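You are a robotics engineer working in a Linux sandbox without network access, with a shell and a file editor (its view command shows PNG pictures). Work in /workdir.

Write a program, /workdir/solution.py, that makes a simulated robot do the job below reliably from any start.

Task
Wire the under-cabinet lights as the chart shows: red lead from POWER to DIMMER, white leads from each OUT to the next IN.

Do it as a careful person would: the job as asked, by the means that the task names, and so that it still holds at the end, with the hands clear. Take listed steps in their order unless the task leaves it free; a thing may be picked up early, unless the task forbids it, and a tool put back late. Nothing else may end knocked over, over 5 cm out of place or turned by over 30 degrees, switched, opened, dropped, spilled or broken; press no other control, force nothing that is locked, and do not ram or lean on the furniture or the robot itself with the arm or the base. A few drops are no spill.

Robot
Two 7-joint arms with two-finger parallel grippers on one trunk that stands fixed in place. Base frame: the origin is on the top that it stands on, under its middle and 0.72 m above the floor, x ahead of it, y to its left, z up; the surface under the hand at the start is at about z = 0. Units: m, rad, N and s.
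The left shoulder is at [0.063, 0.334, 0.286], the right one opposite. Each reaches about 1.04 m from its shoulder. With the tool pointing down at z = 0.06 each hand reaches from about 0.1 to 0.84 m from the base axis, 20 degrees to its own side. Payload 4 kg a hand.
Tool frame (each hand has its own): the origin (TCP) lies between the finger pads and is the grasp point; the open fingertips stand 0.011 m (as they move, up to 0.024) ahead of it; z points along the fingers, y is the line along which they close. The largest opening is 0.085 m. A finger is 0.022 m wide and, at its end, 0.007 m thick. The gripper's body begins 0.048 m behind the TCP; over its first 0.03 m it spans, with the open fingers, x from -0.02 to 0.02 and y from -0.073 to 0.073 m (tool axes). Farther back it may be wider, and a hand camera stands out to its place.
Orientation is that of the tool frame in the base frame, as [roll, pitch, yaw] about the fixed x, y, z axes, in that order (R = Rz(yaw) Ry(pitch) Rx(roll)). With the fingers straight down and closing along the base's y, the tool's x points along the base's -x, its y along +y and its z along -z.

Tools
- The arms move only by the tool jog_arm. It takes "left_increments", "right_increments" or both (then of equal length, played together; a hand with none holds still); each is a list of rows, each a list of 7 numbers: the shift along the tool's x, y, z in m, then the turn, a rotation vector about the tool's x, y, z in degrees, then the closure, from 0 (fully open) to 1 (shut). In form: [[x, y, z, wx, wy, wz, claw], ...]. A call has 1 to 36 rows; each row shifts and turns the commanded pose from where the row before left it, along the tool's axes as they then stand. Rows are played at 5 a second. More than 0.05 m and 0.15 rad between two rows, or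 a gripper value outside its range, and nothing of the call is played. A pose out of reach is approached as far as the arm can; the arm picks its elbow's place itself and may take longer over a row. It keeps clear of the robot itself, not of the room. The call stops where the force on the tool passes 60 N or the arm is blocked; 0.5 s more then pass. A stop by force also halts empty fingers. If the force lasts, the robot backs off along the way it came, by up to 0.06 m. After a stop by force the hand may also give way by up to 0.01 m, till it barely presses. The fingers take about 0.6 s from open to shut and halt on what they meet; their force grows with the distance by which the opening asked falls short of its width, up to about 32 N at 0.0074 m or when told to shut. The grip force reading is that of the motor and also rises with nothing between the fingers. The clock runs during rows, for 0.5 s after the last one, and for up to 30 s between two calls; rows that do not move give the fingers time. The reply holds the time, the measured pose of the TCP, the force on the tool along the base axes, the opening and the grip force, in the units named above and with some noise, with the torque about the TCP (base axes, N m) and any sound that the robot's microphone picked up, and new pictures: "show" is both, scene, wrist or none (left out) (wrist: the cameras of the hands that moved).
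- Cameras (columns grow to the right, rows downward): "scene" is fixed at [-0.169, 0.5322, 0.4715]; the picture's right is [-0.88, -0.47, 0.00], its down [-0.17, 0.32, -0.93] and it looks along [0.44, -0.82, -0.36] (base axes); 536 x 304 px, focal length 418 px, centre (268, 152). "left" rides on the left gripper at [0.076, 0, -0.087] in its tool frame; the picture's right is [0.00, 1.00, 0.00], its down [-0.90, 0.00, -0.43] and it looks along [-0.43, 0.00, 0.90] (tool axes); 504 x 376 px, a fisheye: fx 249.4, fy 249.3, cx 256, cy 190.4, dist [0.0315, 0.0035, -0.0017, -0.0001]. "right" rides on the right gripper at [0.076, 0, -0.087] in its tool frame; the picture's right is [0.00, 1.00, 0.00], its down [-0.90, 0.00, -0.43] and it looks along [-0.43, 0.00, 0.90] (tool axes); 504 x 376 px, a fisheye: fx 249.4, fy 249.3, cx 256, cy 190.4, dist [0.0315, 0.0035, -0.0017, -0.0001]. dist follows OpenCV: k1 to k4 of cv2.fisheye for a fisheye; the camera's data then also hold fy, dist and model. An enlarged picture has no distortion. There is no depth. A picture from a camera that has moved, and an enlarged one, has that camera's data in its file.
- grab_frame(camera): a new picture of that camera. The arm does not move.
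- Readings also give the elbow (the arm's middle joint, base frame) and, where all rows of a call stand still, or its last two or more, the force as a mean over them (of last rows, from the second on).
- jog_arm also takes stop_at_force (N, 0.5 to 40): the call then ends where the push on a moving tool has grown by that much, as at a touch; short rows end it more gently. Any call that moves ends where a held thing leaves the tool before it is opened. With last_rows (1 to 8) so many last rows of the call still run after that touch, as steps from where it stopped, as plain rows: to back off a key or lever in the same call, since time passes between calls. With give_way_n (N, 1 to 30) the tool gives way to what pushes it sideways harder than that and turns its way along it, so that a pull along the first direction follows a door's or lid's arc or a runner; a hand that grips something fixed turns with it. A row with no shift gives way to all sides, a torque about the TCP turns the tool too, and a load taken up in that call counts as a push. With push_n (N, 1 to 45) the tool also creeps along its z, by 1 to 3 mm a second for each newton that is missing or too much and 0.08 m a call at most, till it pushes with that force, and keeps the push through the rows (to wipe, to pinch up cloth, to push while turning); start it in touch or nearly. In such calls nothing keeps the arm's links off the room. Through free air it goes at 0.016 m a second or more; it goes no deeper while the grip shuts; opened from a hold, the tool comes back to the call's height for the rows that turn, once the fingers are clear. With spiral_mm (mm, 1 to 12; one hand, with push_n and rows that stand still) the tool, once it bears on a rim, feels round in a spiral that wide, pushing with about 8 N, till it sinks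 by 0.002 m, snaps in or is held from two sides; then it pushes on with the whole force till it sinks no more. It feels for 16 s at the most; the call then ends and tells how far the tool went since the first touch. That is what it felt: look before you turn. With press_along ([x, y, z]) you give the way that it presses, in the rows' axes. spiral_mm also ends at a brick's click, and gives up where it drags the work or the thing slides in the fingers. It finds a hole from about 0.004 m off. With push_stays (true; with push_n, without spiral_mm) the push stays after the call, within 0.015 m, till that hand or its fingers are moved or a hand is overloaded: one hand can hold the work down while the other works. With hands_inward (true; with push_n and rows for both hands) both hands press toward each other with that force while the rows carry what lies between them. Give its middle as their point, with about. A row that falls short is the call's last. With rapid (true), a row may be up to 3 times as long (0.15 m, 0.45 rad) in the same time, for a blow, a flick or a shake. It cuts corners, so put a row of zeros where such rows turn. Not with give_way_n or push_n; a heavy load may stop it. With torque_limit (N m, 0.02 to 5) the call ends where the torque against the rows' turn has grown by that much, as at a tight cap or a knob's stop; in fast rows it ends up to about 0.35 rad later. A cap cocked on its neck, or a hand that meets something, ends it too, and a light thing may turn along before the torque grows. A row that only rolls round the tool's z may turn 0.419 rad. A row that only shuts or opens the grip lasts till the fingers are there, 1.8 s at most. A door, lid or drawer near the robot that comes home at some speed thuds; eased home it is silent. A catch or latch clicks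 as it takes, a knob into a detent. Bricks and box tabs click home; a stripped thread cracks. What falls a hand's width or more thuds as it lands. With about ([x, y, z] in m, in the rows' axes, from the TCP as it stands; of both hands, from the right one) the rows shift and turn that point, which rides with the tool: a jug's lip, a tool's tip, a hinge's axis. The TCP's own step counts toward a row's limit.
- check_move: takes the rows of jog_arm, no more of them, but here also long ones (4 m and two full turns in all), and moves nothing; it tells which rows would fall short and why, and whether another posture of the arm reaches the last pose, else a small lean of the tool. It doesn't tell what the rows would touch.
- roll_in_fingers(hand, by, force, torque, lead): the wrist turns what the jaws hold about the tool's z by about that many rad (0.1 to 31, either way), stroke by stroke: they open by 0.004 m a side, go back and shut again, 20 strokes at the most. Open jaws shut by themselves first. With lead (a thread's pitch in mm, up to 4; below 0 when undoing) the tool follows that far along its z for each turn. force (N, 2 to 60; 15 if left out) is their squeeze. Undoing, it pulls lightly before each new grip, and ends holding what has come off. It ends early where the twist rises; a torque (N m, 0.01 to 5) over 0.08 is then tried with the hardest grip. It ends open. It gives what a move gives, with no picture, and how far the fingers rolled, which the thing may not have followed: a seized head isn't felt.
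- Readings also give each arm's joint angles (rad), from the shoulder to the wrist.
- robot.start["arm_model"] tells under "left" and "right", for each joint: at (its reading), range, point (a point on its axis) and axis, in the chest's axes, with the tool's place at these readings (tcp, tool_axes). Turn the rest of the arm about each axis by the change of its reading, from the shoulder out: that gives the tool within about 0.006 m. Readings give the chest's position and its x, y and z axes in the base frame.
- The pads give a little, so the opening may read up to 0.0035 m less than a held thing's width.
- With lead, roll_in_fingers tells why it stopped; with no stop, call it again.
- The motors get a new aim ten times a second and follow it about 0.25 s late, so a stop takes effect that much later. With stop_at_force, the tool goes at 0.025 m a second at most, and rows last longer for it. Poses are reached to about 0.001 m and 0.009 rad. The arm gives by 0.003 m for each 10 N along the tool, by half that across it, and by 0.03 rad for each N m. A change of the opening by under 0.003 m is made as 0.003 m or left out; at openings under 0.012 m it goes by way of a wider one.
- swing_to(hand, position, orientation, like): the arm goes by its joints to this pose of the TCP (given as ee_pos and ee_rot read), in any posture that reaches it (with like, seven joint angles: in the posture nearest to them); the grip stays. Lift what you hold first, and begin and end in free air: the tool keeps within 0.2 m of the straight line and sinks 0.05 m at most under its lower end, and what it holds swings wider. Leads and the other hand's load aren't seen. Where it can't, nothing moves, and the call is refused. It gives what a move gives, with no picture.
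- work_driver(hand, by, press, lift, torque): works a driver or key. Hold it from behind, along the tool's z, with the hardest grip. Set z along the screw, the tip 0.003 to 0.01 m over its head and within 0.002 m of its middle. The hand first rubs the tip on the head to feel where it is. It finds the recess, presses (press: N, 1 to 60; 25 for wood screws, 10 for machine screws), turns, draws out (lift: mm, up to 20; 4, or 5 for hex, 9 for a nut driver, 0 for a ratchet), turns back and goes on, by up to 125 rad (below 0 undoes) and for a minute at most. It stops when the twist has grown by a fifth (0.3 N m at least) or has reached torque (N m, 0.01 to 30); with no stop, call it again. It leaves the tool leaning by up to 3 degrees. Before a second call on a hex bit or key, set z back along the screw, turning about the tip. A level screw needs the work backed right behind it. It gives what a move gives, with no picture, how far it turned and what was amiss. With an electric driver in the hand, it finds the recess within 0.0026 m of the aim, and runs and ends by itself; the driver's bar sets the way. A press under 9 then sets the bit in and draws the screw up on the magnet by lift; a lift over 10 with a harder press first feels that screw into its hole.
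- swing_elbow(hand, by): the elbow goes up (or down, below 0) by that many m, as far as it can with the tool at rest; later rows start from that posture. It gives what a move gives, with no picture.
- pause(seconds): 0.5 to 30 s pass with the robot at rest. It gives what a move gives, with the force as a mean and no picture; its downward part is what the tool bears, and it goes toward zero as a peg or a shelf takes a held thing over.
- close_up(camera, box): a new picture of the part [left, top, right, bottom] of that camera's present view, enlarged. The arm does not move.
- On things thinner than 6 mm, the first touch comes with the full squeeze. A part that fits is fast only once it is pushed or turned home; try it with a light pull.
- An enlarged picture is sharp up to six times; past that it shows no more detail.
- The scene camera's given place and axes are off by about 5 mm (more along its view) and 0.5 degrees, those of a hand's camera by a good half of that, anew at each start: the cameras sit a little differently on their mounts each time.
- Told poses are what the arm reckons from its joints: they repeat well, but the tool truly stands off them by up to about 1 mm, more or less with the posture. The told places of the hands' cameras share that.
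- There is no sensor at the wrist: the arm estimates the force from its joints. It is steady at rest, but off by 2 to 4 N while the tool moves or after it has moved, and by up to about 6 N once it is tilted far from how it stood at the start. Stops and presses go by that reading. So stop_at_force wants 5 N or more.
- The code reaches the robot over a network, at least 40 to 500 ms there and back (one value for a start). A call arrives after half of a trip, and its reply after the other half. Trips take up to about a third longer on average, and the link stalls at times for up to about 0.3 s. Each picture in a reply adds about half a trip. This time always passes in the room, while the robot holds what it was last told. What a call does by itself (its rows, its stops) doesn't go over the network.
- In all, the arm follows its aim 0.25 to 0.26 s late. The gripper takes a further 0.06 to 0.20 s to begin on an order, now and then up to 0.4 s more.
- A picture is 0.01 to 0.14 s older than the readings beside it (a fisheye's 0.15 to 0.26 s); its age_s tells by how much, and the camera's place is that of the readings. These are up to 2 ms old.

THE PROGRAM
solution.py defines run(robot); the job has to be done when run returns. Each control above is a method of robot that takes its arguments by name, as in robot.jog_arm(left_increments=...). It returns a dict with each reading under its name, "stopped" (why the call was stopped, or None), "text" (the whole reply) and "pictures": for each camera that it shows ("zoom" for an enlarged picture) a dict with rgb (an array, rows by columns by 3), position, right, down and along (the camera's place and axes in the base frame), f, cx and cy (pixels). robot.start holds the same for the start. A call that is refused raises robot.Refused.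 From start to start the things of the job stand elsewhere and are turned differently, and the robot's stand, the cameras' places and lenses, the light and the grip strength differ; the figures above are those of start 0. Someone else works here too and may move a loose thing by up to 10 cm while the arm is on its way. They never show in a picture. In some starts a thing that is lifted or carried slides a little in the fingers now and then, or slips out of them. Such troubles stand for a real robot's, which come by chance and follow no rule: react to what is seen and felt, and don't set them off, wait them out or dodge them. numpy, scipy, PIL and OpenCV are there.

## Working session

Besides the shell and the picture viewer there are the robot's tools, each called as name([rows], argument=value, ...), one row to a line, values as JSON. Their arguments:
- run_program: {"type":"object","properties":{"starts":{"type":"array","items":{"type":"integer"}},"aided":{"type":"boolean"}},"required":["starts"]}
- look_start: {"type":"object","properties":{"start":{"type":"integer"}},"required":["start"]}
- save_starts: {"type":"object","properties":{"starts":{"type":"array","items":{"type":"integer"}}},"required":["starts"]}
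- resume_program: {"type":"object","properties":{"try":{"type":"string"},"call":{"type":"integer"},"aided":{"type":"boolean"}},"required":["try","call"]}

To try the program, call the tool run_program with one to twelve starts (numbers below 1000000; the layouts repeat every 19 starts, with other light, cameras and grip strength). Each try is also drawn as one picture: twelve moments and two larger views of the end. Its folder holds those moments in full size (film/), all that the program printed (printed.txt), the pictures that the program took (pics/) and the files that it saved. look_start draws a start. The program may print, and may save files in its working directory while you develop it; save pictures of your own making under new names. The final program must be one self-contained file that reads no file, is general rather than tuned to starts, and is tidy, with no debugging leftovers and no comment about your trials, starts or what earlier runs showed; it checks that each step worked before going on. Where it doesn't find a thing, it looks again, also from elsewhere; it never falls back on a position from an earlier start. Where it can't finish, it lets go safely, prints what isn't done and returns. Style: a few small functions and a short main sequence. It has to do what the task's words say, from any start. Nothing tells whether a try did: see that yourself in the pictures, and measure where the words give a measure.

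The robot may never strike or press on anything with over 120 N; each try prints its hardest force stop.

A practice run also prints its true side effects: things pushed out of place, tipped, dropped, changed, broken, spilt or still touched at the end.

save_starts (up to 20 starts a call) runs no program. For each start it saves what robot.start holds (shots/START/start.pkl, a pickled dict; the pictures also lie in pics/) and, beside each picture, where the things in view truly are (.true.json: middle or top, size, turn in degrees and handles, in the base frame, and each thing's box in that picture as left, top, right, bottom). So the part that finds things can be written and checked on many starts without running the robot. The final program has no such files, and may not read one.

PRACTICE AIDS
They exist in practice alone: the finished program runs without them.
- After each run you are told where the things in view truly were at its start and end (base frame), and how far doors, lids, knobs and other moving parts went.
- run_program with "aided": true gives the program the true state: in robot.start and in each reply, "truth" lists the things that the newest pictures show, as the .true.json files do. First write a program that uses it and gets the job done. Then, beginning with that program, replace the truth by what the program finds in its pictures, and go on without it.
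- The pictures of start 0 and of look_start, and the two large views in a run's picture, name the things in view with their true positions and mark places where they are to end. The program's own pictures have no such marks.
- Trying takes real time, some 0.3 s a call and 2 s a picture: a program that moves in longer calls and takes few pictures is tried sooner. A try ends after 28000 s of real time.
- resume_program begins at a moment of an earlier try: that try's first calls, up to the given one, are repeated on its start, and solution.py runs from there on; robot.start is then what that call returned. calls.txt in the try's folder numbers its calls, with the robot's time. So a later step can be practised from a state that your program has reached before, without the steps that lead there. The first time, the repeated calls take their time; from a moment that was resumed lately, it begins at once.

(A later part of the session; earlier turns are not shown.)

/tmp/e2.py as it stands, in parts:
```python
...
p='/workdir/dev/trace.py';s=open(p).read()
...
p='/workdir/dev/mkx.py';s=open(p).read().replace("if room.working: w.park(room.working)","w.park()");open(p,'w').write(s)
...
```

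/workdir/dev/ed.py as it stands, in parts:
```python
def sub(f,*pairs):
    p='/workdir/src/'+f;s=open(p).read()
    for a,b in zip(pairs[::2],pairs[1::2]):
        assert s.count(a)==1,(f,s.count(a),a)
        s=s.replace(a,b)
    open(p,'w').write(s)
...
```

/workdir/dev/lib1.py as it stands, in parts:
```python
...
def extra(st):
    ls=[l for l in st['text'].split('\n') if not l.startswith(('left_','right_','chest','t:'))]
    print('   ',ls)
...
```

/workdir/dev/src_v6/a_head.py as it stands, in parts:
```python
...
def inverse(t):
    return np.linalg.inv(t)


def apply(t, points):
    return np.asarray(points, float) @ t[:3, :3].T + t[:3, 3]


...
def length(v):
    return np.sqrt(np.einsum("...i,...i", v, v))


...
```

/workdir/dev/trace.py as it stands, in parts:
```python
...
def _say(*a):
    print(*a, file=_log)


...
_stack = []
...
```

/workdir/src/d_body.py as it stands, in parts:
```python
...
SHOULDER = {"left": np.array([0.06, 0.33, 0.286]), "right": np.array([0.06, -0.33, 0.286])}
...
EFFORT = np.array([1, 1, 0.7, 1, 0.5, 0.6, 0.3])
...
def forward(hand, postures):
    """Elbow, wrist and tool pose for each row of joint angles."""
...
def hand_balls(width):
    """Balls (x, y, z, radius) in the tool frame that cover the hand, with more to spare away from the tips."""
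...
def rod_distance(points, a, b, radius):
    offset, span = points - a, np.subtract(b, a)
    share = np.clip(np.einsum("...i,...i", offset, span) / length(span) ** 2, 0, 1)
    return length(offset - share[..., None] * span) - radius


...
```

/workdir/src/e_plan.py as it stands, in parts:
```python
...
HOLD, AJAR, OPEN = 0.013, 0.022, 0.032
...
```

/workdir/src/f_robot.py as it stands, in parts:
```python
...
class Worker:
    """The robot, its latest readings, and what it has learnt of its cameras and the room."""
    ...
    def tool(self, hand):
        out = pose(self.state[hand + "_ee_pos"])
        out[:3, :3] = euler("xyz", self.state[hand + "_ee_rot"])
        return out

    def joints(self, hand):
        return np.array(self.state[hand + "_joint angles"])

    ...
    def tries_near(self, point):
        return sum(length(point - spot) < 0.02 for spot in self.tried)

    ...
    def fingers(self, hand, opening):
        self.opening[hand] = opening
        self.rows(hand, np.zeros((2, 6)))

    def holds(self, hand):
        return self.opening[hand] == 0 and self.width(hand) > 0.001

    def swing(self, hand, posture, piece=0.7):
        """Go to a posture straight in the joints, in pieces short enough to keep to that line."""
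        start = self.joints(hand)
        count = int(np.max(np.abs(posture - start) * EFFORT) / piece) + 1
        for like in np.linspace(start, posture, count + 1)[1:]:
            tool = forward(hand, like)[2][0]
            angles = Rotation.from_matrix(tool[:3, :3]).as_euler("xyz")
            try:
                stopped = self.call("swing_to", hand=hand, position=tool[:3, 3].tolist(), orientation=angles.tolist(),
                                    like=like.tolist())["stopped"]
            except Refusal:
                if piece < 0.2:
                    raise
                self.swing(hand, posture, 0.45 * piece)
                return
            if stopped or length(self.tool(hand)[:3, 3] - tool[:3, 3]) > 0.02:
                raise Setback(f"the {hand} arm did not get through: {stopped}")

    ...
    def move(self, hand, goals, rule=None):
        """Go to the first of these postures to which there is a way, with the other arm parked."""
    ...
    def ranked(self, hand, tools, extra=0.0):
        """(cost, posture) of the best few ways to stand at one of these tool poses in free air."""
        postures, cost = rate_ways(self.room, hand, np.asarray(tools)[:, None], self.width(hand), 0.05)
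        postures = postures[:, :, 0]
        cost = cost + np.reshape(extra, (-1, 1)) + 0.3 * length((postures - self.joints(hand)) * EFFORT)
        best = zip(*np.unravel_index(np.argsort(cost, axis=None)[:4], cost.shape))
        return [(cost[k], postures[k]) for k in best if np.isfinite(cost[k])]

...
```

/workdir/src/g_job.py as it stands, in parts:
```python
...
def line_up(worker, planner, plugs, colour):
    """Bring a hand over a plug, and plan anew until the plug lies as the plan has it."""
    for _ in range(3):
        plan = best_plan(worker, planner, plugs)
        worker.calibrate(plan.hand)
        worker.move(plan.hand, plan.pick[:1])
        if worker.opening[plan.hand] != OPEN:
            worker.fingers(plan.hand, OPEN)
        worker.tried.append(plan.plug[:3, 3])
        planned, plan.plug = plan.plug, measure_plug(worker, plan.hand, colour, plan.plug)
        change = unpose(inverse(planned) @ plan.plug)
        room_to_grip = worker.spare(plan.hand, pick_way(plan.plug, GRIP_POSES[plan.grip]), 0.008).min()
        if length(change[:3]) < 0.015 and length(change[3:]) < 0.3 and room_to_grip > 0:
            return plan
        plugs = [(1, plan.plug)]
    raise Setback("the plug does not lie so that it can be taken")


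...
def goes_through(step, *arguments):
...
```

run_program(starts=[190,191,192,193,194,195,197,198,199,201,203,208])

```text
start 190: the program ran to its end; ended at 1046 s after 572 calls; force stops 0; side effects: none; picture: runs/044_start190/film.png
truly, at the start (base frame, m): red lead middle [0.319, -0.402, 0.003]; red plug middle [0.299, -0.272, 0.007], turned -22.0 degrees; red plug middle [0.339, -0.532, 0.007], turned -6.0 degrees; white lead middle [0.238, 0.029, 0.003]; white plug middle [0.212, 0.158, 0.007], turned -10.0 degrees; white plug middle [0.264, -0.101, 0.007], turned -27.0 degrees; white lead middle [0.336, -0.031, 0.003]; white plug middle [0.343, 0.1, 0.007], turned -25.0 degrees; white plug middle [0.329, -0.163, 0.007], turned -42.0 degrees; white lead middle [0.372, -0.357, 0.003]; white plug middle [0.343, -0.228, 0.007], turned -9.0 degrees; white plug middle [0.401, -0.485, 0.007], turned -26.0 degrees; wiring chart middle [0.509, -0.156, 0.133], turned -95.0 degrees
truly, at the end (base frame, m): red lead middle [0.071, -0.032, 0.015]; red plug middle [0.109, -0.042, 0.026], turned -151.0 degrees; red plug middle [0.098, 0.043, 0.025], turned -170.0 degrees; white lead middle [0.134, -0.272, 0.065]; white plug middle [0.144, -0.309, 0.026], turned -87.0 degrees; white plug middle [0.134, -0.23, 0.026], turned -8.0 degrees; white lead middle [0.087, -0.419, 0.012]; white plug middle [0.151, -0.363, 0.025], turned 95.0 degrees; white plug middle [0.162, -0.444, 0.025], turned -83.0 degrees; white lead middle [0.057, -0.159, 0.013]; white plug middle [0.127, -0.176, 0.025], turned -90.0 degrees; white plug middle [0.116, -0.095, 0.025], turned 98.0 degrees
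END t 1046.1 calls 572 plugged 8

start 191: the program ran to its end; ended at 972 s after 512 calls; force stops 0; side effects: none; picture: runs/044_start191/film.png
truly, at the start (base frame, m): red lead middle [0.292, -0.383, 0.003]; red plug middle [0.286, -0.251, 0.007], turned -29.0 degrees; red plug middle [0.297, -0.514, 0.007], turned -13.0 degrees; white lead middle [0.292, -0.034, 0.003]; white plug middle [0.295, 0.098, 0.007], turned -23.0 degrees; white plug middle [0.289, -0.166, 0.007], turned -40.0 degrees; white lead middle [0.393, -0.109, 0.003]; white plug middle [0.392, 0.023, 0.007], turned -21.0 degrees; white plug middle [0.395, -0.24, 0.007], turned -38.0 degrees; white lead middle [0.344, -0.326, 0.003]; white plug middle [0.34, -0.195, 0.007], turned -20.0 degrees; white plug middle [0.349, -0.458, 0.007], turned -37.0 degrees; wiring chart middle [0.553, -0.201, 0.133], turned -80.0 degrees
truly, at the end (base frame, m): red lead middle [0.112, -0.024, 0.047]; red plug middle [0.149, 0.03, 0.025], turned -50.0 degrees; red plug middle [0.15, -0.056, 0.026], turned -9.0 degrees; white lead middle [0.083, -0.162, 0.013]; white plug middle [0.153, -0.191, 0.025], turned -112.0 degrees; white plug middle [0.151, -0.11, 0.025], turned -23.0 degrees; white lead middle [0.087, -0.428, 0.012]; white plug middle [0.156, -0.38, 0.025], turned 91.0 degrees; white plug middle [0.158, -0.461, 0.025], turned -89.0 degrees; white lead middle [0.137, -0.283, 0.063]; white plug middle [0.154, -0.245, 0.025], turned -89.0 degrees; white plug middle [0.155, -0.326, 0.025], turned 90.0 degrees
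END t 972.3 calls 512 plugged 8

start 192: the program ran to its end; ended at 1034 s after 504 calls; force stops 0; side effects: none; picture: runs/044_start192/film.png
truly, at the start (base frame, m): red lead middle [0.3, -0.405, 0.003]; red plug middle [0.299, -0.273, 0.007], turned -30.0 degrees; red plug middle [0.302, -0.536, 0.007], turned -14.0 degrees; white lead middle [0.264, -0.07, 0.003]; white plug middle [0.264, 0.062, 0.007], turned -22.0 degrees; white plug middle [0.264, -0.202, 0.007], turned -39.0 degrees; white lead middle [0.325, -0.038, 0.003]; white plug middle [0.33, 0.094, 0.007], turned -24.0 degrees; white plug middle [0.32, -0.17, 0.007], turned -41.0 degrees; white lead middle [0.347, -0.442, 0.003]; white plug middle [0.351, -0.31, 0.007], turned -23.0 degrees; white plug middle [0.344, -0.573, 0.007], turned -40.0 degrees; wiring chart middle [0.508, -0.227, 0.133], turned -83.0 degrees
truly, at the end (base frame, m): red lead middle [0.064, -0.067, 0.012]; red plug middle [0.125, -0.086, 0.025], turned -3.0 degrees; red plug middle [0.118, 0.0, 0.025], turned 101.0 degrees; white lead middle [0.067, -0.2, 0.013]; white plug middle [0.13, -0.14, 0.025], turned -81.0 degrees; white plug middle [0.136, -0.221, 0.025], turned 95.0 degrees; white lead middle [0.086, -0.461, 0.012]; white plug middle [0.158, -0.489, 0.025], turned 95.0 degrees; white plug middle [0.151, -0.409, 0.025], turned -90.0 degrees; white lead middle [0.113, -0.347, 0.029]; white plug middle [0.146, -0.355, 0.025], turned 91.0 degrees; white plug middle [0.141, -0.274, 0.025], turned 19.0 degrees
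END t 1033.7 calls 504 plugged 8

start 193: the program ran to its end; ended at 955 s after 503 calls; force stops 0; side effects: none; picture: runs/044_start193/film.png
truly, at the start (base frame, m): red lead middle [0.353, -0.326, 0.003]; red plug middle [0.336, -0.196, 0.007], turned -23.0 degrees; red plug middle [0.37, -0.457, 0.007], turned -7.0 degrees; white lead middle [0.29, 0.039, 0.003]; white plug middle [0.262, 0.167, 0.007], turned -9.0 degrees; white plug middle [0.319, -0.09, 0.007], turned -26.0 degrees; white lead middle [0.287, 0.152, 0.003]; white plug middle [0.226, 0.269, 0.007], turned 5.0 degrees; white plug middle [0.347, 0.035, 0.007], turned -12.0 degrees; white lead middle [0.4, -0.209, 0.003]; white plug middle [0.366, -0.082, 0.007], turned -6.0 degrees; white plug middle [0.436, -0.336, 0.007], turned -23.0 degrees; wiring chart middle [0.52, -0.031, 0.133], turned -73.0 degrees
truly, at the end (base frame, m): red lead middle [0.097, 0.037, 0.044]; red plug middle [0.13, 0.095, 0.025], turned 62.0 degrees; red plug middle [0.146, 0.011, 0.026], turned 4.0 degrees; white lead middle [0.123, -0.233, 0.016]; white plug middle [0.198, -0.254, 0.025], turned 169.0 degrees; white plug middle [0.183, -0.175, 0.025], turned 165.0 degrees; white lead middle [0.155, -0.333, 0.018]; white plug middle [0.225, -0.386, 0.025], turned -79.0 degrees; white plug middle [0.209, -0.307, 0.025], turned 102.0 degrees; white lead middle [0.097, -0.103, 0.013]; white plug middle [0.157, -0.042, 0.025], turned -165.0 degrees; white plug middle [0.172, -0.122, 0.025], turned 89.0 degrees
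END t 954.7 calls 503 plugged 8

start 194: the program ran to its end; ended at 723 s after 432 calls; force stops 0; side effects: none; picture: runs/044_start194/film.png
truly, at the start (base frame, m): red lead middle [0.422, -0.135, 0.003]; red plug middle [0.341, -0.031, 0.007], turned 7.0 degrees; red plug middle [0.503, -0.238, 0.007], turned 23.0 degrees; white lead middle [0.223, 0.147, 0.003]; white plug middle [0.144, 0.251, 0.007], turned 16.0 degrees; white plug middle [0.304, 0.042, 0.007], turned -1.0 degrees; white lead middle [0.282, 0.146, 0.003]; white plug middle [0.209, 0.255, 0.007], turned 12.0 degrees; white plug middle [0.356, 0.037, 0.007], turned -5.0 degrees; white lead middle [0.495, -0.09, 0.003]; white plug middle [0.415, 0.014, 0.007], turned 16.0 degrees; white plug middle [0.576, -0.194, 0.007], turned -1.0 degrees; wiring chart middle [0.493, 0.14, 0.133], turned -49.0 degrees
truly, at the end (base frame, m): red lead middle [0.076, 0.042, 0.029]; red plug middle [0.06, 0.096, 0.025], turned 119.0 degrees; red plug middle [0.113, 0.028, 0.024], turned -144.0 degrees; white lead middle [0.123, -0.097, 0.013]; white plug middle [0.196, -0.078, 0.025], turned -48.0 degrees; white plug middle [0.146, -0.014, 0.025], turned -160.0 degrees; white lead middle [0.202, -0.199, 0.015]; white plug middle [0.279, -0.184, 0.026], turned -134.0 degrees; white plug middle [0.23, -0.12, 0.025], turned 172.0 degrees; white lead middle [0.286, -0.308, 0.011]; white plug middle [0.312, -0.227, 0.024], turned 56.0 degrees; white plug middle [0.363, -0.29, 0.024], turned -152.0 degrees
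END t 723.4 calls 432 plugged 8

start 195: the program ran to its end; ended at 555 s after 359 calls; force stops 0; side effects: none; picture: runs/044_start195/film.png
truly, at the start (base frame, m): red lead middle [0.477, -0.15, 0.003]; red plug middle [0.609, -0.151, 0.007], turned -121.0 degrees; red plug middle [0.346, -0.149, 0.007], turned -105.0 degrees; white lead middle [0.736, -0.023, 0.003]; white plug middle [0.868, -0.03, 0.007], turned -115.0 degrees; white plug middle [0.605, -0.015, 0.007], turned -132.0 degrees; white lead middle [0.83, -0.048, 0.003]; white plug middle [0.961, -0.035, 0.007], turned -106.0 degrees; white plug middle [0.699, -0.061, 0.007], turned -123.0 degrees; white lead middle [0.399, -0.101, 0.003]; white plug middle [0.529, -0.084, 0.007], turned -104.0 degrees; white plug middle [0.268, -0.119, 0.007], turned -121.0 degrees; wiring chart middle [0.473, -0.306, 0.133], turned 176.0 degrees
truly, at the end (base frame, m): red lead middle [0.763, 0.16, 0.011]; red plug middle [0.811, 0.116, 0.025], turned 2.0 degrees; red plug middle [0.725, 0.116, 0.025], turned -175.0 degrees; white lead middle [0.498, 0.156, 0.015]; white plug middle [0.536, 0.114, 0.025], turned 20.0 degrees; white plug middle [0.455, 0.114, 0.025], turned 120.0 degrees; white lead middle [0.351, 0.183, 0.013]; white plug middle [0.32, 0.113, 0.025], turned 158.0 degrees; white plug middle [0.401, 0.113, 0.025], turned -19.0 degrees; white lead middle [0.62, 0.185, 0.013]; white plug middle [0.672, 0.115, 0.025], turned 140.0 degrees; white plug middle [0.59, 0.115, 0.025], turned -169.0 degrees
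END t 555.0 calls 359 plugged 8

start 197: the program ran to its end; ended at 631 s after 392 calls; force stops 0; side effects: none; picture: runs/044_start197/film.png
truly, at the start (base frame, m): red lead middle [0.524, -0.227, 0.003]; red plug middle [0.429, -0.137, 0.007], turned 16.0 degrees; red plug middle [0.62, -0.318, 0.007], turned 32.0 degrees; white lead middle [0.192, 0.123, 0.003]; white plug middle [0.098, 0.216, 0.007], turned 24.0 degrees; white plug middle [0.286, 0.031, 0.007], turned 7.0 degrees; white lead middle [0.27, 0.099, 0.003]; white plug middle [0.187, 0.201, 0.007], turned 17.0 degrees; white plug middle [0.354, -0.003, 0.007], turned 0.0 degrees; white lead middle [0.539, -0.166, 0.003]; white plug middle [0.453, -0.067, 0.007], turned 19.0 degrees; white plug middle [0.626, -0.265, 0.007], turned 2.0 degrees; wiring chart middle [0.503, 0.135, 0.133], turned -36.0 degrees
truly, at the end (base frame, m): red lead middle [0.082, -0.058, 0.013]; red plug middle [0.098, 0.028, 0.025], turned -92.0 degrees; red plug middle [0.155, -0.037, 0.025], turned 111.0 degrees; white lead middle [0.173, -0.161, 0.021]; white plug middle [0.243, -0.139, 0.025], turned -138.0 degrees; white plug middle [0.19, -0.078, 0.024], turned -124.0 degrees; white lead middle [0.345, -0.365, 0.013]; white plug middle [0.367, -0.282, 0.025], turned 42.0 degrees; white plug middle [0.42, -0.343, 0.025], turned -69.0 degrees; white lead middle [0.257, -0.263, 0.013]; white plug middle [0.278, -0.18, 0.025], turned 79.0 degrees; white plug middle [0.332, -0.241, 0.025], turned 127.0 degrees
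END t 631.4 calls 392 plugged 8

start 198: the program ran to its end; ended at 626 s after 362 calls; force stops 0; side effects: none; picture: runs/044_start198/film.png
truly, at the start (base frame, m): red lead middle [0.218, -0.015, 0.003]; red plug middle [0.346, 0.018, 0.007], turned -106.0 degrees; red plug middle [0.091, -0.048, 0.007], turned -91.0 degrees; white lead middle [0.602, -0.002, 0.004]; white plug middle [0.717, 0.063, 0.007], turned -149.0 degrees; white plug middle [0.488, -0.067, 0.007], turned 115.0 degrees; white lead middle [0.677, 0.018, 0.003]; white plug middle [0.806, 0.042, 0.007], turned -77.0 degrees; white plug middle [0.547, -0.006, 0.007], turned 175.0 degrees; white lead middle [0.269, -0.081, 0.003]; white plug middle [0.386, -0.022, 0.007], turned -85.0 degrees; white plug middle [0.152, -0.141, 0.007], turned -102.0 degrees; wiring chart middle [0.558, -0.212, 0.133], turned -162.0 degrees
truly, at the end (base frame, m): red lead middle [0.584, 0.265, 0.013]; red plug middle [0.652, 0.209, 0.025], turned 78.0 degrees; red plug middle [0.568, 0.192, 0.025], turned 137.0 degrees; white lead middle [0.471, 0.214, 0.016]; white plug middle [0.515, 0.181, 0.025], turned -71.0 degrees; white plug middle [0.436, 0.166, 0.025], turned 113.0 degrees; white lead middle [0.319, 0.214, 0.013]; white plug middle [0.383, 0.155, 0.025], turned -175.0 degrees; white plug middle [0.303, 0.14, 0.025], turned -53.0 degrees; white lead middle [0.186, 0.187, 0.014]; white plug middle [0.171, 0.114, 0.025], turned 2.0 degrees; white plug middle [0.25, 0.129, 0.025], turned 11.0 degrees
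END t 626.4 calls 362 plugged 8

start 199: the program ran to its end; ended at 641 s after 411 calls; force stops 0; side effects: none; picture: runs/044_start199/film.png
truly, at the start (base frame, m): red lead middle [0.503, -0.191, 0.003]; red plug middle [0.409, -0.098, 0.007], turned 14.0 degrees; red plug middle [0.596, -0.284, 0.007], turned 30.0 degrees; white lead middle [0.267, 0.064, 0.003]; white plug middle [0.179, 0.162, 0.007], turned 21.0 degrees; white plug middle [0.357, -0.033, 0.007], turned 4.0 degrees; white lead middle [0.294, 0.102, 0.003]; white plug middle [0.215, 0.207, 0.007], turned 15.0 degrees; white plug middle [0.374, -0.003, 0.007], turned -2.0 degrees; white lead middle [0.532, -0.031, 0.003]; white plug middle [0.41, 0.018, 0.007], turned 47.0 degrees; white plug middle [0.655, -0.08, 0.007], turned 30.0 degrees; wiring chart middle [0.509, 0.166, 0.133], turned -37.0 degrees
truly, at the end (base frame, m): red lead middle [0.107, -0.077, 0.012]; red plug middle [0.181, -0.057, 0.025], turned -153.0 degrees; red plug middle [0.125, 0.008, 0.024], turned -128.0 degrees; white lead middle [0.195, -0.181, 0.013]; white plug middle [0.269, -0.159, 0.025], turned -174.0 degrees; white plug middle [0.216, -0.098, 0.025], turned 131.0 degrees; white lead middle [0.369, -0.386, 0.011]; white plug middle [0.392, -0.303, 0.025], turned 28.0 degrees; white plug middle [0.444, -0.365, 0.024], turned -142.0 degrees; white lead middle [0.281, -0.283, 0.012]; white plug middle [0.304, -0.201, 0.024], turned 33.0 degrees; white plug middle [0.357, -0.262, 0.025], turned -131.0 degrees
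setback: the fingers do not get round the plug
END t 640.5 calls 411 plugged 8

start 201: the program ran to its end; ended at 1219 s after 659 calls; force stops 0; side effects: none; picture: runs/044_start201/film.png
truly, at the start (base frame, m): red lead middle [0.297, -0.322, 0.003]; red plug middle [0.298, -0.19, 0.007], turned -31.0 degrees; red plug middle [0.297, -0.454, 0.007], turned -15.0 degrees; white lead middle [0.266, 0.089, 0.003]; white plug middle [0.242, 0.219, 0.007], turned -11.0 degrees; white plug middle [0.29, -0.041, 0.007], turned -28.0 degrees; white lead middle [0.311, 0.009, 0.003]; white plug middle [0.317, 0.141, 0.007], turned -24.0 degrees; white plug middle [0.306, -0.122, 0.007], turned -41.0 degrees; white lead middle [0.366, -0.253, 0.003]; white plug middle [0.354, -0.122, 0.007], turned -16.0 degrees; white plug middle [0.379, -0.384, 0.007], turned -33.0 degrees; wiring chart middle [0.576, -0.183, 0.133], turned -89.0 degrees
truly, at the end (base frame, m): red lead middle [0.105, 0.049, 0.061]; red plug middle [0.126, 0.092, 0.026], turned -173.0 degrees; red plug middle [0.133, 0.006, 0.025], turned -31.0 degrees; white lead middle [0.071, -0.105, 0.013]; white plug middle [0.136, -0.048, 0.025], turned -155.0 degrees; white plug middle [0.142, -0.129, 0.025], turned 131.0 degrees; white lead middle [0.113, -0.397, 0.024]; white plug middle [0.158, -0.399, 0.025], turned 98.0 degrees; white plug middle [0.153, -0.318, 0.025], turned -84.0 degrees; white lead middle [0.127, -0.228, 0.051]; white plug middle [0.145, -0.183, 0.025], turned -83.0 degrees; white plug middle [0.15, -0.263, 0.025], turned 92.0 degrees
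setback: swing_to was refused: it found no way there; nothing moved
setback: swing_to was refused: it found no way there; nothing moved
setback: swing_to was refused: it found no way there; nothing moved
setback: swing_to was refused: it found no way there; nothing moved
END t 1218.8 calls 659 plugged 8

start 203: the program ran to its end; ended at 991 s after 556 calls; force stops 0; side effects: none; picture: runs/044_start203/film.png
truly, at the start (base frame, m): red lead middle [0.349, -0.372, 0.003]; red plug middle [0.332, -0.241, 0.007], turned -24.0 degrees; red plug middle [0.366, -0.503, 0.007], turned -8.0 degrees; white lead middle [0.267, 0.043, 0.003]; white plug middle [0.237, 0.171, 0.007], turned -8.0 degrees; white plug middle [0.298, -0.085, 0.007], turned -25.0 degrees; white lead middle [0.326, 0.022, 0.003]; white plug middle [0.305, 0.152, 0.007], turned -12.0 degrees; white plug middle [0.348, -0.108, 0.007], turned -29.0 degrees; white lead middle [0.393, -0.355, 0.003]; white plug middle [0.372, -0.225, 0.007], turned -12.0 degrees; white plug middle [0.415, -0.485, 0.007], turned -29.0 degrees; wiring chart middle [0.499, 0.007, 0.133], turned -87.0 degrees
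truly, at the end (base frame, m): red lead middle [0.134, 0.034, 0.055]; red plug middle [0.142, -0.013, 0.026], turned -169.0 degrees; red plug middle [0.127, 0.072, 0.025], turned -67.0 degrees; white lead middle [0.091, -0.128, 0.013]; white plug middle [0.151, -0.066, 0.025], turned -61.0 degrees; white plug middle [0.165, -0.146, 0.025], turned 91.0 degrees; white lead middle [0.176, -0.241, 0.055]; white plug middle [0.174, -0.199, 0.026], turned -92.0 degrees; white plug middle [0.188, -0.279, 0.025], turned -18.0 degrees; white lead middle [0.136, -0.391, 0.012]; white plug middle [0.197, -0.332, 0.025], turned -95.0 degrees; white plug middle [0.211, -0.412, 0.025], turned -81.0 degrees
END t 990.7 calls 556 plugged 8

start 208: the program ran to its end; ended at 983 s after 541 calls; force stops 0; side effects: none; picture: runs/044_start208/film.png
truly, at the start (base frame, m): red lead middle [0.319, -0.393, 0.003]; red plug middle [0.293, -0.264, 0.007], turned -19.0 degrees; red plug middle [0.346, -0.522, 0.007], turned -3.0 degrees; white lead middle [0.296, -0.062, 0.003]; white plug middle [0.293, 0.07, 0.007], turned -20.0 degrees; white plug middle [0.3, -0.193, 0.007], turned -37.0 degrees; white lead middle [0.368, 0.003, 0.003]; white plug middle [0.404, 0.129, 0.007], turned -37.0 degrees; white plug middle [0.333, -0.125, 0.007], turned -54.0 degrees; white lead middle [0.364, -0.337, 0.003]; white plug middle [0.339, -0.208, 0.007], turned -11.0 degrees; white plug middle [0.389, -0.467, 0.007], turned -28.0 degrees; wiring chart middle [0.501, -0.217, 0.133], turned -84.0 degrees
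truly, at the end (base frame, m): red lead middle [0.091, 0.019, 0.049]; red plug middle [0.124, 0.058, 0.026], turned 172.0 degrees; red plug middle [0.134, -0.028, 0.025], turned 98.0 degrees; white lead middle [0.153, -0.25, 0.046]; white plug middle [0.165, -0.296, 0.025], turned -86.0 degrees; white plug middle [0.155, -0.216, 0.025], turned 97.0 degrees; white lead middle [0.076, -0.141, 0.012]; white plug middle [0.14, -0.082, 0.024], turned 3.0 degrees; white plug middle [0.149, -0.162, 0.025], turned 49.0 degrees; white lead middle [0.106, -0.404, 0.012]; white plug middle [0.171, -0.35, 0.025], turned 97.0 degrees; white plug middle [0.18, -0.43, 0.025], turned -81.0 degrees
END t 983.1 calls 541 plugged 8
```

```bash
cd /workdir && cp -r src dev/src_v7; grep -n "REFUSED\|^!!\|^>> wire\|^<< wire\|^>> fin" runs/044_start201/log.txt | cut -c1-330; echo; grep -n -B12 -A12 "^!! take" runs/044_start199/log.txt | cut -c1-260
```

```text
54:>> wire red
152:>> finish_lead red
247:<< wire True cpu 24.1
248:>> wire white
344:>> finish_lead white
375:258 REFUSED swing_to {'hand': 'right', 'position': [0.1654332595522091, -0.355448735530677, 0.16570660815699828], 'orientation': [2.824896998098734, 0.14074163764486158, -1.4854055575015754], 'like': [0.8932957050429525, 0.16155055145661318, 1.3000812415283094, 2.435682193292892, -0.13904987250195444, 1.013543736013029, -0.9
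376:259 REFUSED swing_to {'hand': 'right', 'position': [0.1654332595522091, -0.355448735530677, 0.16570660815699828], 'orientation': [2.824896998098734, 0.14074163764486158, -1.4854055575015754], 'like': [0.8932957050429525, 0.16155055145661318, 1.3000812415283094, 2.435682193292892, -0.13904987250195444, 1.013543736013029, -0.9
377:260 REFUSED swing_to {'hand': 'right', 'position': [0.1654332595522091, -0.355448735530677, 0.16570660815699828], 'orientation': [2.824896998098734, 0.14074163764486158, -1.4854055575015754], 'like': [0.8932957050429525, 0.16155055145661318, 1.3000812415283094, 2.435682193292892, -0.13904987250195444, 1.013543736013029, -0.9
378:!! trace_lead swing_to was refused: it found no way there; nothing moved
379:!! finish_lead swing_to was refused: it found no way there; nothing moved
380:>> finish_lead white
409:270 REFUSED swing_to {'hand': 'right', 'position': [0.1654332595522091, -0.355448735530677, 0.16570660815699828], 'orientation': [2.824896998098734, 0.14074163764486158, -1.4854055575015754], 'like': [0.8932957050429525, 0.16155055145661318, 1.3000812415283094, 2.435682193292892, -0.13904987250195444, 1.013543736013029, -0.9
410:271 REFUSED swing_to {'hand': 'right', 'position': [0.1654332595522091, -0.355448735530677, 0.16570660815699828], 'orientation': [2.824896998098734, 0.14074163764486158, -1.4854055575015754], 'like': [0.8932957050429525, 0.16155055145661318, 1.3000812415283094, 2.435682193292892, -0.13904987250195444, 1.013543736013029, -0.9
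411:272 REFUSED swing_to {'hand': 'right', 'position': [0.1654332595522091, -0.355448735530677, 0.16570660815699828], 'orientation': [2.824896998098734, 0.14074163764486158, -1.4854055575015754], 'like': [0.8932957050429525, 0.16155055145661318, 1.3000812415283094, 2.435682193292892, -0.13904987250195444, 1.013543736013029, -0.9
412:!! trace_lead swing_to was refused: it found no way there; nothing moved
413:!! finish_lead swing_to was refused: it found no way there; nothing moved
418:>> finish_lead white
513:<< wire True cpu 22.5
514:>> wire white
612:>> finish_lead white
707:<< wire True cpu 21.9
708:>> wire white
806:>> finish_lead white
844:<< wire True cpu 8.6
845:>> wire red
846:>> finish_lead red
886:<< wire True cpu 3.6
887:>> wire white
888:>> finish_lead white
919:581 REFUSED swing_to {'hand': 'right', 'position': [0.1654332595522091, -0.355448735530677, 0.16570660815699828], 'orientation': [2.824896998098734, 0.14074163764486158, -1.4854055575015754], 'like': [0.8932957050429525, 0.16155055145661318, 1.3000812415283094, 2.435682193292892, -0.13904987250195444, 1.013543736013029, -0.9
920:582 REFUSED swing_to {'hand': 'right', 'position': [0.1654332595522091, -0.355448735530677, 0.16570660815699828], 'orientation': [2.824896998098734, 0.14074163764486158, -1.4854055575015754], 'like': [0.8932957050429525, 0.16155055145661318, 1.3000812415283094, 2.435682193292892, -0.13904987250195444, 1.013543736013029, -0.9
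921:583 REFUSED swing_to {'hand': 'right', 'position': [0.1654332595522091, -0.355448735530677, 0.16570660815699828], 'orientation': [2.824896998098734, 0.14074163764486158, -1.4854055575015754], 'like': [0.8932957050429525, 0.16155055145661318, 1.3000812415283094, 2.435682193292892, -0.13904987250195444, 1.013543736013029, -0.9
922:!! trace_lead swing_to was refused: it found no way there; nothing moved
923:!! finish_lead swing_to was refused: it found no way there; nothing moved
924:>> finish_lead white
954:594 REFUSED swing_to {'hand': 'right', 'position': [0.1654332595522091, -0.355448735530677, 0.16570660815699828], 'orientation': [2.824896998098734, 0.14074163764486158, -1.4854055575015754], 'like': [0.8932957050429525, 0.16155055145661318, 1.3000812415283094, 2.435682193292892, -0.13904987250195444, 1.013543736013029, -0.9
955:595 REFUSED swing_to {'hand': 'right', 'position': [0.1654332595522091, -0.355448735530677, 0.16570660815699828], 'orientation': [2.824896998098734, 0.14074163764486158, -1.4854055575015754], 'like': [0.8932957050429525, 0.16155055145661318, 1.3000812415283094, 2.435682193292892, -0.13904987250195444, 1.013543736013029, -0.9
956:596 REFUSED swing_to {'hand': 'right', 'position': [0.1654332595522091, -0.355448735530677, 0.16570660815699828], 'orientation': [2.824896998098734, 0.14074163764486158, -1.4854055575015754], 'like': [0.8932957050429525, 0.16155055145661318, 1.3000812415283094, 2.435682193292892, -0.13904987250195444, 1.013543736013029, -0.9
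957:!! trace_lead swing_to was refused: it found no way there; nothing moved
958:!! finish_lead swing_to was refused: it found no way there; nothing moved
963:>> finish_lead white
1001:<< wire True cpu 4.1
1002:>> wire white
1003:>> finish_lead white
1042:<< wire True cpu 3.5
1043:>> wire white
1044:>> finish_lead white
1082:<< wire True cpu 3.5

324-   fit plug 0.86 [-1.6, -1.1, -0.1, -1.3, 0.0, -13.9] z 6.4 pitch 0.0
325-   fit plug 0.84 [-1.8, -0.9, -1.2, 31.2, -13.7, -18.7] z 5.3 pitch -0.8
326-   fit plug 0.84 [-1.2, -0.9, -6.1, 35.9, -395.0, -10.9] z 5.3 pitch 0.3
327-   fit plug 0.83 [-4.9, -0.9, -3.9, 27.2, 275.0, -23.8] z 5.3 pitch -1.4
328-   fit plug 0.86 [-1.3, -0.9, -16.7, 15.3, -395.7, -12.3] z 5.7 pitch 0.2
329-   fit plug 0.86 [-1.4, -0.8, -29.9, 34.6, -393.6, -11.3] z 5.5 pitch 0.4
330-<< measure_plug (u0.0564 v0.1709 z0.0065 h-1 p-0) cpu 0.2
331->> take [1.8 right 1 OUT side1 lean0 roll0 gap0.004 plug(u0.0564 v0.1709 z0.0065 h-1 p-0)]
332-228 t393 jog r 4 {} [0.3742, -0.0004, 0.0408] [0.82, 0.7, 0.02, 1.82, -0.03, 0.62, -1.66] [-0.5, -0.2, -0.6] 0.0316 
333-229 t394 jog r 4 {'stop_at_force': 10} [0.3757, 0.0002, 0.0304] [0.83, 0.72, 0.03, 1.83, -0.03, 0.58, -1.66] [-0.5, 0.9, 0.1] 0.0316 stopped in row 4 (right hand): the force on the tool changed by as much as was asked; the commanded pose now lies on the ro
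334-230 t396 jog r 2 {'stop_at_force': 10} [0.3753, 0.0003, 0.0304] [0.83, 0.73, 0.03, 1.82, -0.03, 0.59, -1.66] [-0.7, 0.1, -0.2] 0.0316 stopped in row 2 (right hand): the force on the tool changed by as much as was asked; the commanded pose now lies on the r
335-231 t397 jog r 2 {'stop_at_force': 10} [0.3752, 0.0005, 0.0306] [0.82, 0.73, 0.03, 1.82, -0.03, 0.6, -1.66] [-0.4, -0.1, 0.6] 0.0316 stopped in row 2 (right hand): the force on the tool changed by as much as was asked; the commanded pose now lies on the ro
336:!! take the fingers do not get round the plug
337->> give_back [1.8 right 1 OUT side1 lean0 roll0 gap0.004 plug(u0.0564 v0.1709 z0.0065 h-1 p-0)]
338-<< give_back None cpu 0.0
339->> let_go right
340-232 t398 jog r 2 {} [0.375, 0.0001, 0.0302] [0.82, 0.73, 0.03, 1.82, -0.03, 0.6, -1.66] [0.3, 0.4, 0.4] 0.0216 
341-233 t400 jog r 4 {} [0.3751, 0.0002, 0.1001] [0.83, 0.6, 0.04, 1.77, -0.03, 0.78, -1.66] [-0.3, 0.4, 2.5] 0.0216 
342-<< let_go None cpu 0.0
343->> look_over white
344-234 t405 swing r [0.3343, -0.0359, 0.2766] [0.85, 0.1, -0.0, 1.89, 0.04, 0.91, -0.16] dq 0.06 [0.3, 0.6, -0.1] 0.0216 
345-236 grab_frame right
346-<< look_over [[0.99 (u0.0600 v0.1710 z0.0065 h-0 p-0)] [0.99 (u0.0630 v0.2060 z0.0065 h-158 p-0)] [0.98 (u-0.2080 v0.1840 z0.0065 h172 p-0)] [0.97 (u0.3030 v0.3340 z0.0065 h30 p-0)]] cpu 1.9
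347->> best_plan
348-<< best_plan [-0.4 right 1 OUT side1 lean5 roll0 gap0.004 plug(u0.0630 v0.2060 z0.0065 h-158 p-0)] cpu 0.9
```

View /workdir/runs/044_start201/film.png

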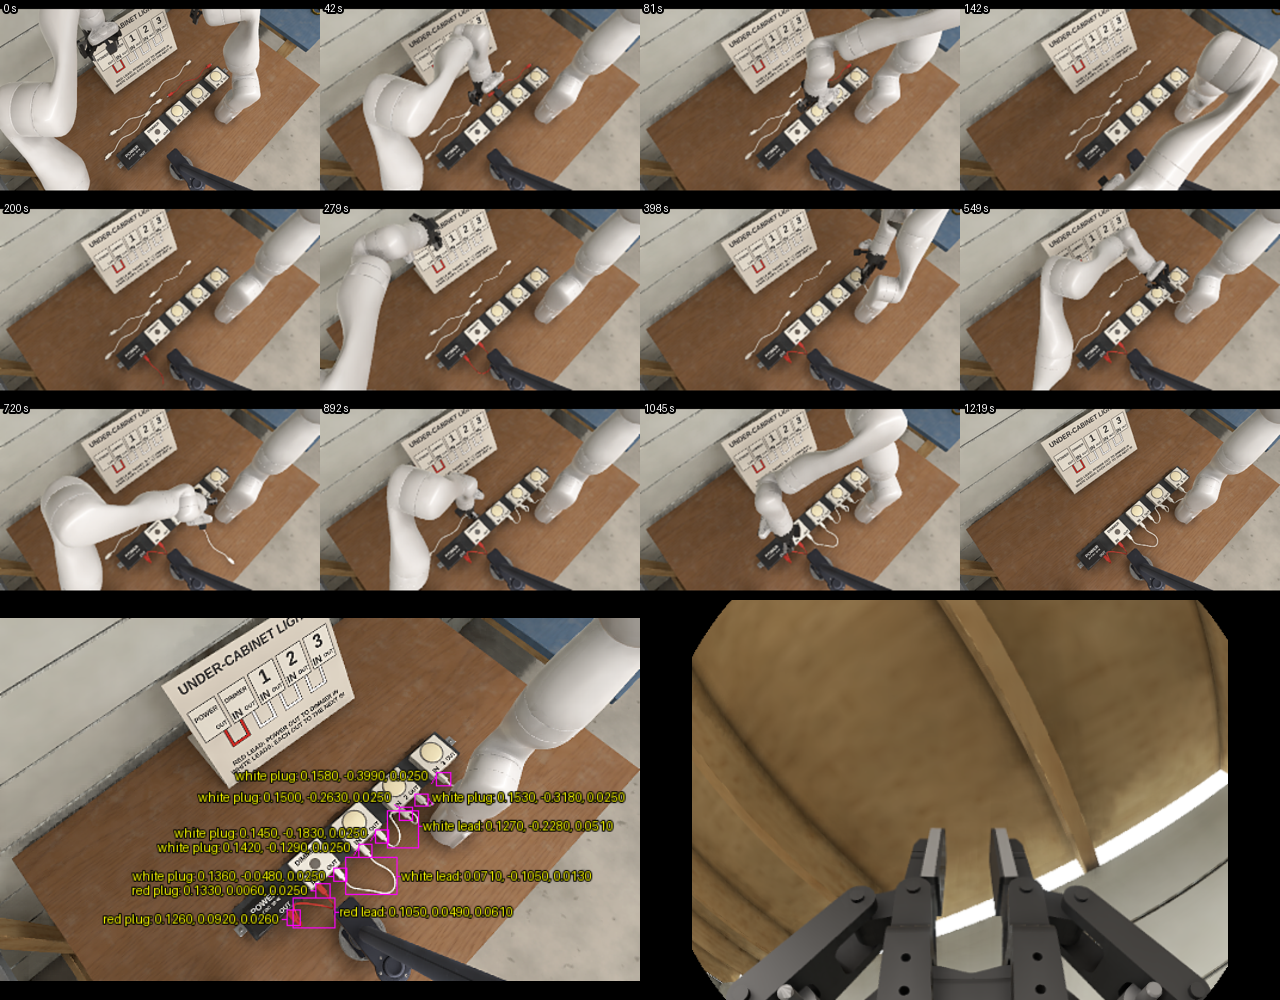

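```bash
cd /workdir && sed -n 368,375p runs/044_start201/log.txt | cut -c1-520; sed -n 413,450p runs/044_start201/log.txt | grep -v "fit plug" | cut -c1-220; grep -c REFUSED runs/04[04]_*/log.txt runs/039*/log.txt
```

```text
   fit plug 0.44 [0.4, 0.6, 0.0, -457.0, 0.5, -5.4] z 25.2 pitch -0.2
   seat 1
<< check_seats None cpu 0.1
>> trace_lead white
254 t493 swing r [0.2069, -0.3542, 0.1443] [0.86, 0.69, 1.34, 2.28, -0.42, 1.18, -2.25] dq 0.05 [2.2, 3.2, -0.4] 0.022 
256 grab_frame right
257 t498 swing r [0.1705, -0.3574, 0.1652] [0.89, 0.26, 1.31, 2.41, -0.18, 1.04, -1.19] dq 0.08 [2.1, -0.1, -1.7] 0.022 
258 REFUSED swing_to {'hand': 'right', 'position': [0.1654332595522091, -0.355448735530677, 0.16570660815699828], 'orientation': [2.824896998098734, 0.14074163764486158, -1.4854055575015754], 'like': [0.8932957050429525, 0.16155055145661318, 1.3000812415283094, 2.435682193292892, -0.13904987250195444, 1.013543736013029, -0.9378615089874867]} swing_to was refused: it found no way there; nothing moved
!! finish_lead swing_to was refused: it found no way there; nothing moved
273 t514 swing r [0.4511, -0.444, 0.2708] [0.69, 0.08, 1.01, 2.02, -0.07, 0.71, -1.04] dq 0.05 [0.8, 0.5, 1.2] 0.022 
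274 t516 swing r [0.6516, -0.47, 0.5491] [0.47, 0.05, 0.73, 1.59, -0.05, 0.4, -0.92] dq 0.19 [0.0, 0.6, -1.0] 0.022 
275 t518 swing r [0.6088, -0.3953, 1.0062] [0.33, 0.02, 0.46, 1.05, -0.01, 0.0, -0.76] dq 0.3 [2.3, 3.8, -0.4] 0.022 
276 t521 swing r [0.2408, -0.3294, 1.291] [0.0, 0.0, 0.0, 0.5, 0.0, -0.4, -0.58] dq 0.61 [2.7, 5.4, -2.0] 0.022 
>> finish_lead white
>> check_seats white
277 t524 swing l [0.6, 0.0768, 1.06] [0.56, 0.21, 0.17, 0.74, -0.2, -0.02, -0.2] dq 0.13 [0.7, -1.6, -1.1] 0.022 
278 t528 swing l [0.5626, -0.2778, 0.6584] [0.95, 0.43, 0.17, 0.99, -0.39, 0.36, 0.68] dq 0.02 [-1.9, -0.9, -0.3] 0.022 
279 t531 swing l [0.2096, -0.2965, 0.126] [1.13, 0.82, 0.0, 1.33, -0.6, 0.87, 1.53] dq 0.06 [0.7, -1.6, 1.9] 0.022 
281 grab_frame left
282 close_up left
   seat 1
283 close_up left
   seat 1
<< check_seats None cpu 0.2
>> trace_lead white
284 t534 swing l [0.1958, -0.3212, 0.1448] [1.14, 0.97, 0.0, 0.94, -0.52, 1.26, 1.71] dq 0.03 [0.1, -2.3, 0.6] 0.022 
286 grab_frame left
287 t540 swing l [0.1902, -0.3231, 0.1496] [1.15, 1.05, 0.0, 0.75, -0.5, 1.43, 0.73] dq 0.02 [2.9, -1.6, -0.7] 0.022 
289 grab_frame left
290 t542 swing l [0.1984, -0.3007, 0.1358] [1.05, 0.98, 0.0, 1.07, -0.72, 1.24, 0.67] dq 0.01 [0.3, -1.6, 0.7] 0.022 
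runs/040_start135/log.txt:0
runs/040_start151/log.txt:0
runs/040_start57/log.txt:0
runs/040_start58/log.txt:0
runs/040_start61/log.txt:0
runs/040_start68/log.txt:0
runs/040_start70/log.txt:0
runs/040_start80/log.txt:2
runs/040_start87/log.txt:0
runs/044_start190/log.txt:0
runs/044_start191/log.txt:0
runs/044_start192/log.txt:0
runs/044_start193/log.txt:0
runs/044_start194/log.txt:0
runs/044_start195/log.txt:0
runs/044_start197/log.txt:0
runs/044_start198/log.txt:0
runs/044_start199/log.txt:0
runs/044_start201/log.txt:12
runs/044_start203/log.txt:0
runs/044_start208/log.txt:0
runs/039_start113/log.txt:0
runs/039_start116/log.txt:0
runs/039_start132/log.txt:0
runs/039_start38/log.txt:0
runs/039_start39/log.txt:0
runs/039_start42/log.txt:0
runs/039_start49/log.txt:0
runs/039_start51/log.txt:0
runs/039_start97/log.txt:0
```

```bash
cd /workdir && grep -h REFUSED runs/0[2-4]*/log.txt 2>/dev/null | python -c "
import sys,ast,re
sys.path.insert(0,'.')
src=''.join(open(f'src/{f}').read() for f in sorted(__import__('os').listdir('src')) if f.endswith('.py'))
exec(src)
np.set_printoptions(precision=3,suppress=True,linewidth=200)
seen=set()
for l in sys.stdin:
    if 'swing_to {' not in l: continue
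    d=ast.literal_eval(l[l.index('{'):l.index('}')+1])
    q=np.array(d['like']);key=tuple(q.round(1))
    if key in seen: continue
    seen.add(key)
    h=d['hand'];e,w,t=[p[0] for p in forward(h,q)]
    b=hand_balls(.022);p=apply(t,b[:,:3])
    col=rod_distance(p,SHOULDER[h]*(1,1,0),SHOULDER[h],.046)-b[:,3]
    sh=rod_distance(p,SHOULDER[h],SHOULDER[h]+(0,0,.01),.068)-b[:,3]
    own=rod_distance(p,SHOULDER[h],e,.055)-b[:,3]
    print(h,q,t[:3,3],'col %.3f'%col.min(),b[col.argmin()],'sh %.3f'%sh.min(),b[sh.argmin()],'own %.3f'%own.min(), l[l.index('}')+25:][:30].strip())
"
```

```text
right [ 1.404  0.458 -0.076  2.132  1.622  0.055  1.332] [0.122 0.18  0.134] col 0.285 [ 0.     0.    -0.25   0.056] sh 0.261 [ 0.     0.    -0.25   0.056] own 0.205 t found no way there; nothing
left [ 1.395  0.664  0.011  1.788 -0.24   0.229  1.777] [ 0.155 -0.261  0.1  ] col 0.386 [ 0.     0.    -0.25   0.056] sh 0.363 [ 0.     0.    -0.25   0.056] own 0.249 t found no way there; nothing
left [ 1.077  0.585 -0.2    2.439 -0.97   0.586 -1.114] [-0.031  0.082  0.077] col 0.111 [ 0.064 -0.024 -0.152  0.032] sh 0.114 [ 0.064 -0.024 -0.152  0.032] own 0.111 t found no way there; nothing
right [ 0.893  0.162  1.3    2.436 -0.139  1.014 -0.938] [ 0.165 -0.355  0.166] col 0.022 [ 0.     0.048 -0.067  0.022] sh 0.010 [ 0.     0.048 -0.067  0.022] own 0.023 t found no way there; nothing
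```

```bash
cd /workdir && python - <<'EOF'
exec(open('/workdir/dev/ed.py').read())
sub('f_robot.py',
'''                if piece < 0.2:
                    raise
''','''                if piece < 0.2:
                    self.tried.append(forward(hand, posture)[2][0, :3, 3])
                    raise
''',
'''        cost = cost + np.reshape(extra, (-1, 1)) + 0.3 * length((postures - self.joints(hand)) * EFFORT)
''','''        extra = extra + 3 * np.array([self.tries_near(tool[:3, 3]) for tool in tools])
        cost = cost + extra[:, None] + 0.3 * length((postures - self.joints(hand)) * EFFORT)
''')
sub('g_job.py',
'''        worker.move(plan.hand, plan.pick[:1])
        if worker.opening[plan.hand] != OPEN:
            worker.fingers(plan.hand, OPEN)
        worker.tried.append(plan.plug[:3, 3])
''','''        worker.tried.append(plan.plug[:3, 3])
        if not goes_through(worker.move, plan.hand, plan.pick[:1]):
            worker.missed.append((plan.hand, plan.grip, plan.socket))
            continue
        if worker.opening[plan.hand] != OPEN:
            worker.fingers(plan.hand, OPEN)
''')
EOF
cat > dev/x_drop.py <<'EOF'


_swing0 = Worker.call
_drops = {"n": 0, "rng": None}


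def _dropping(self, name, **kw):
    r = _swing0(self, name, **kw)
    if _drops["rng"] is None:
        _drops["rng"] = np.random.default_rng(int(self.robot.start["pictures"]["left"]["rgb"].sum()))
    if name == "swing_to" and self.holds(kw["hand"]) and _drops["n"] < 3 and _drops["rng"].random() < 0.07:
        h = kw["hand"]
        _drops["n"] += 1
        _say("!! DROP", _stack, apply(inverse(self.room.rail), self.tool(h)[:3, 3]))
        print("DROP", _stack[-1], apply(inverse(self.room.rail), self.tool(h)[:3, 3]).round(2))
        self.fingers(h, 0.035)
        _swing0(self, "pause", seconds=0.5)
        self.fingers(h, 0)
    return r


Worker.call = _dropping
EOF
dev/build.sh dev/x_drop.py
```

```text
1780 solution.py
```

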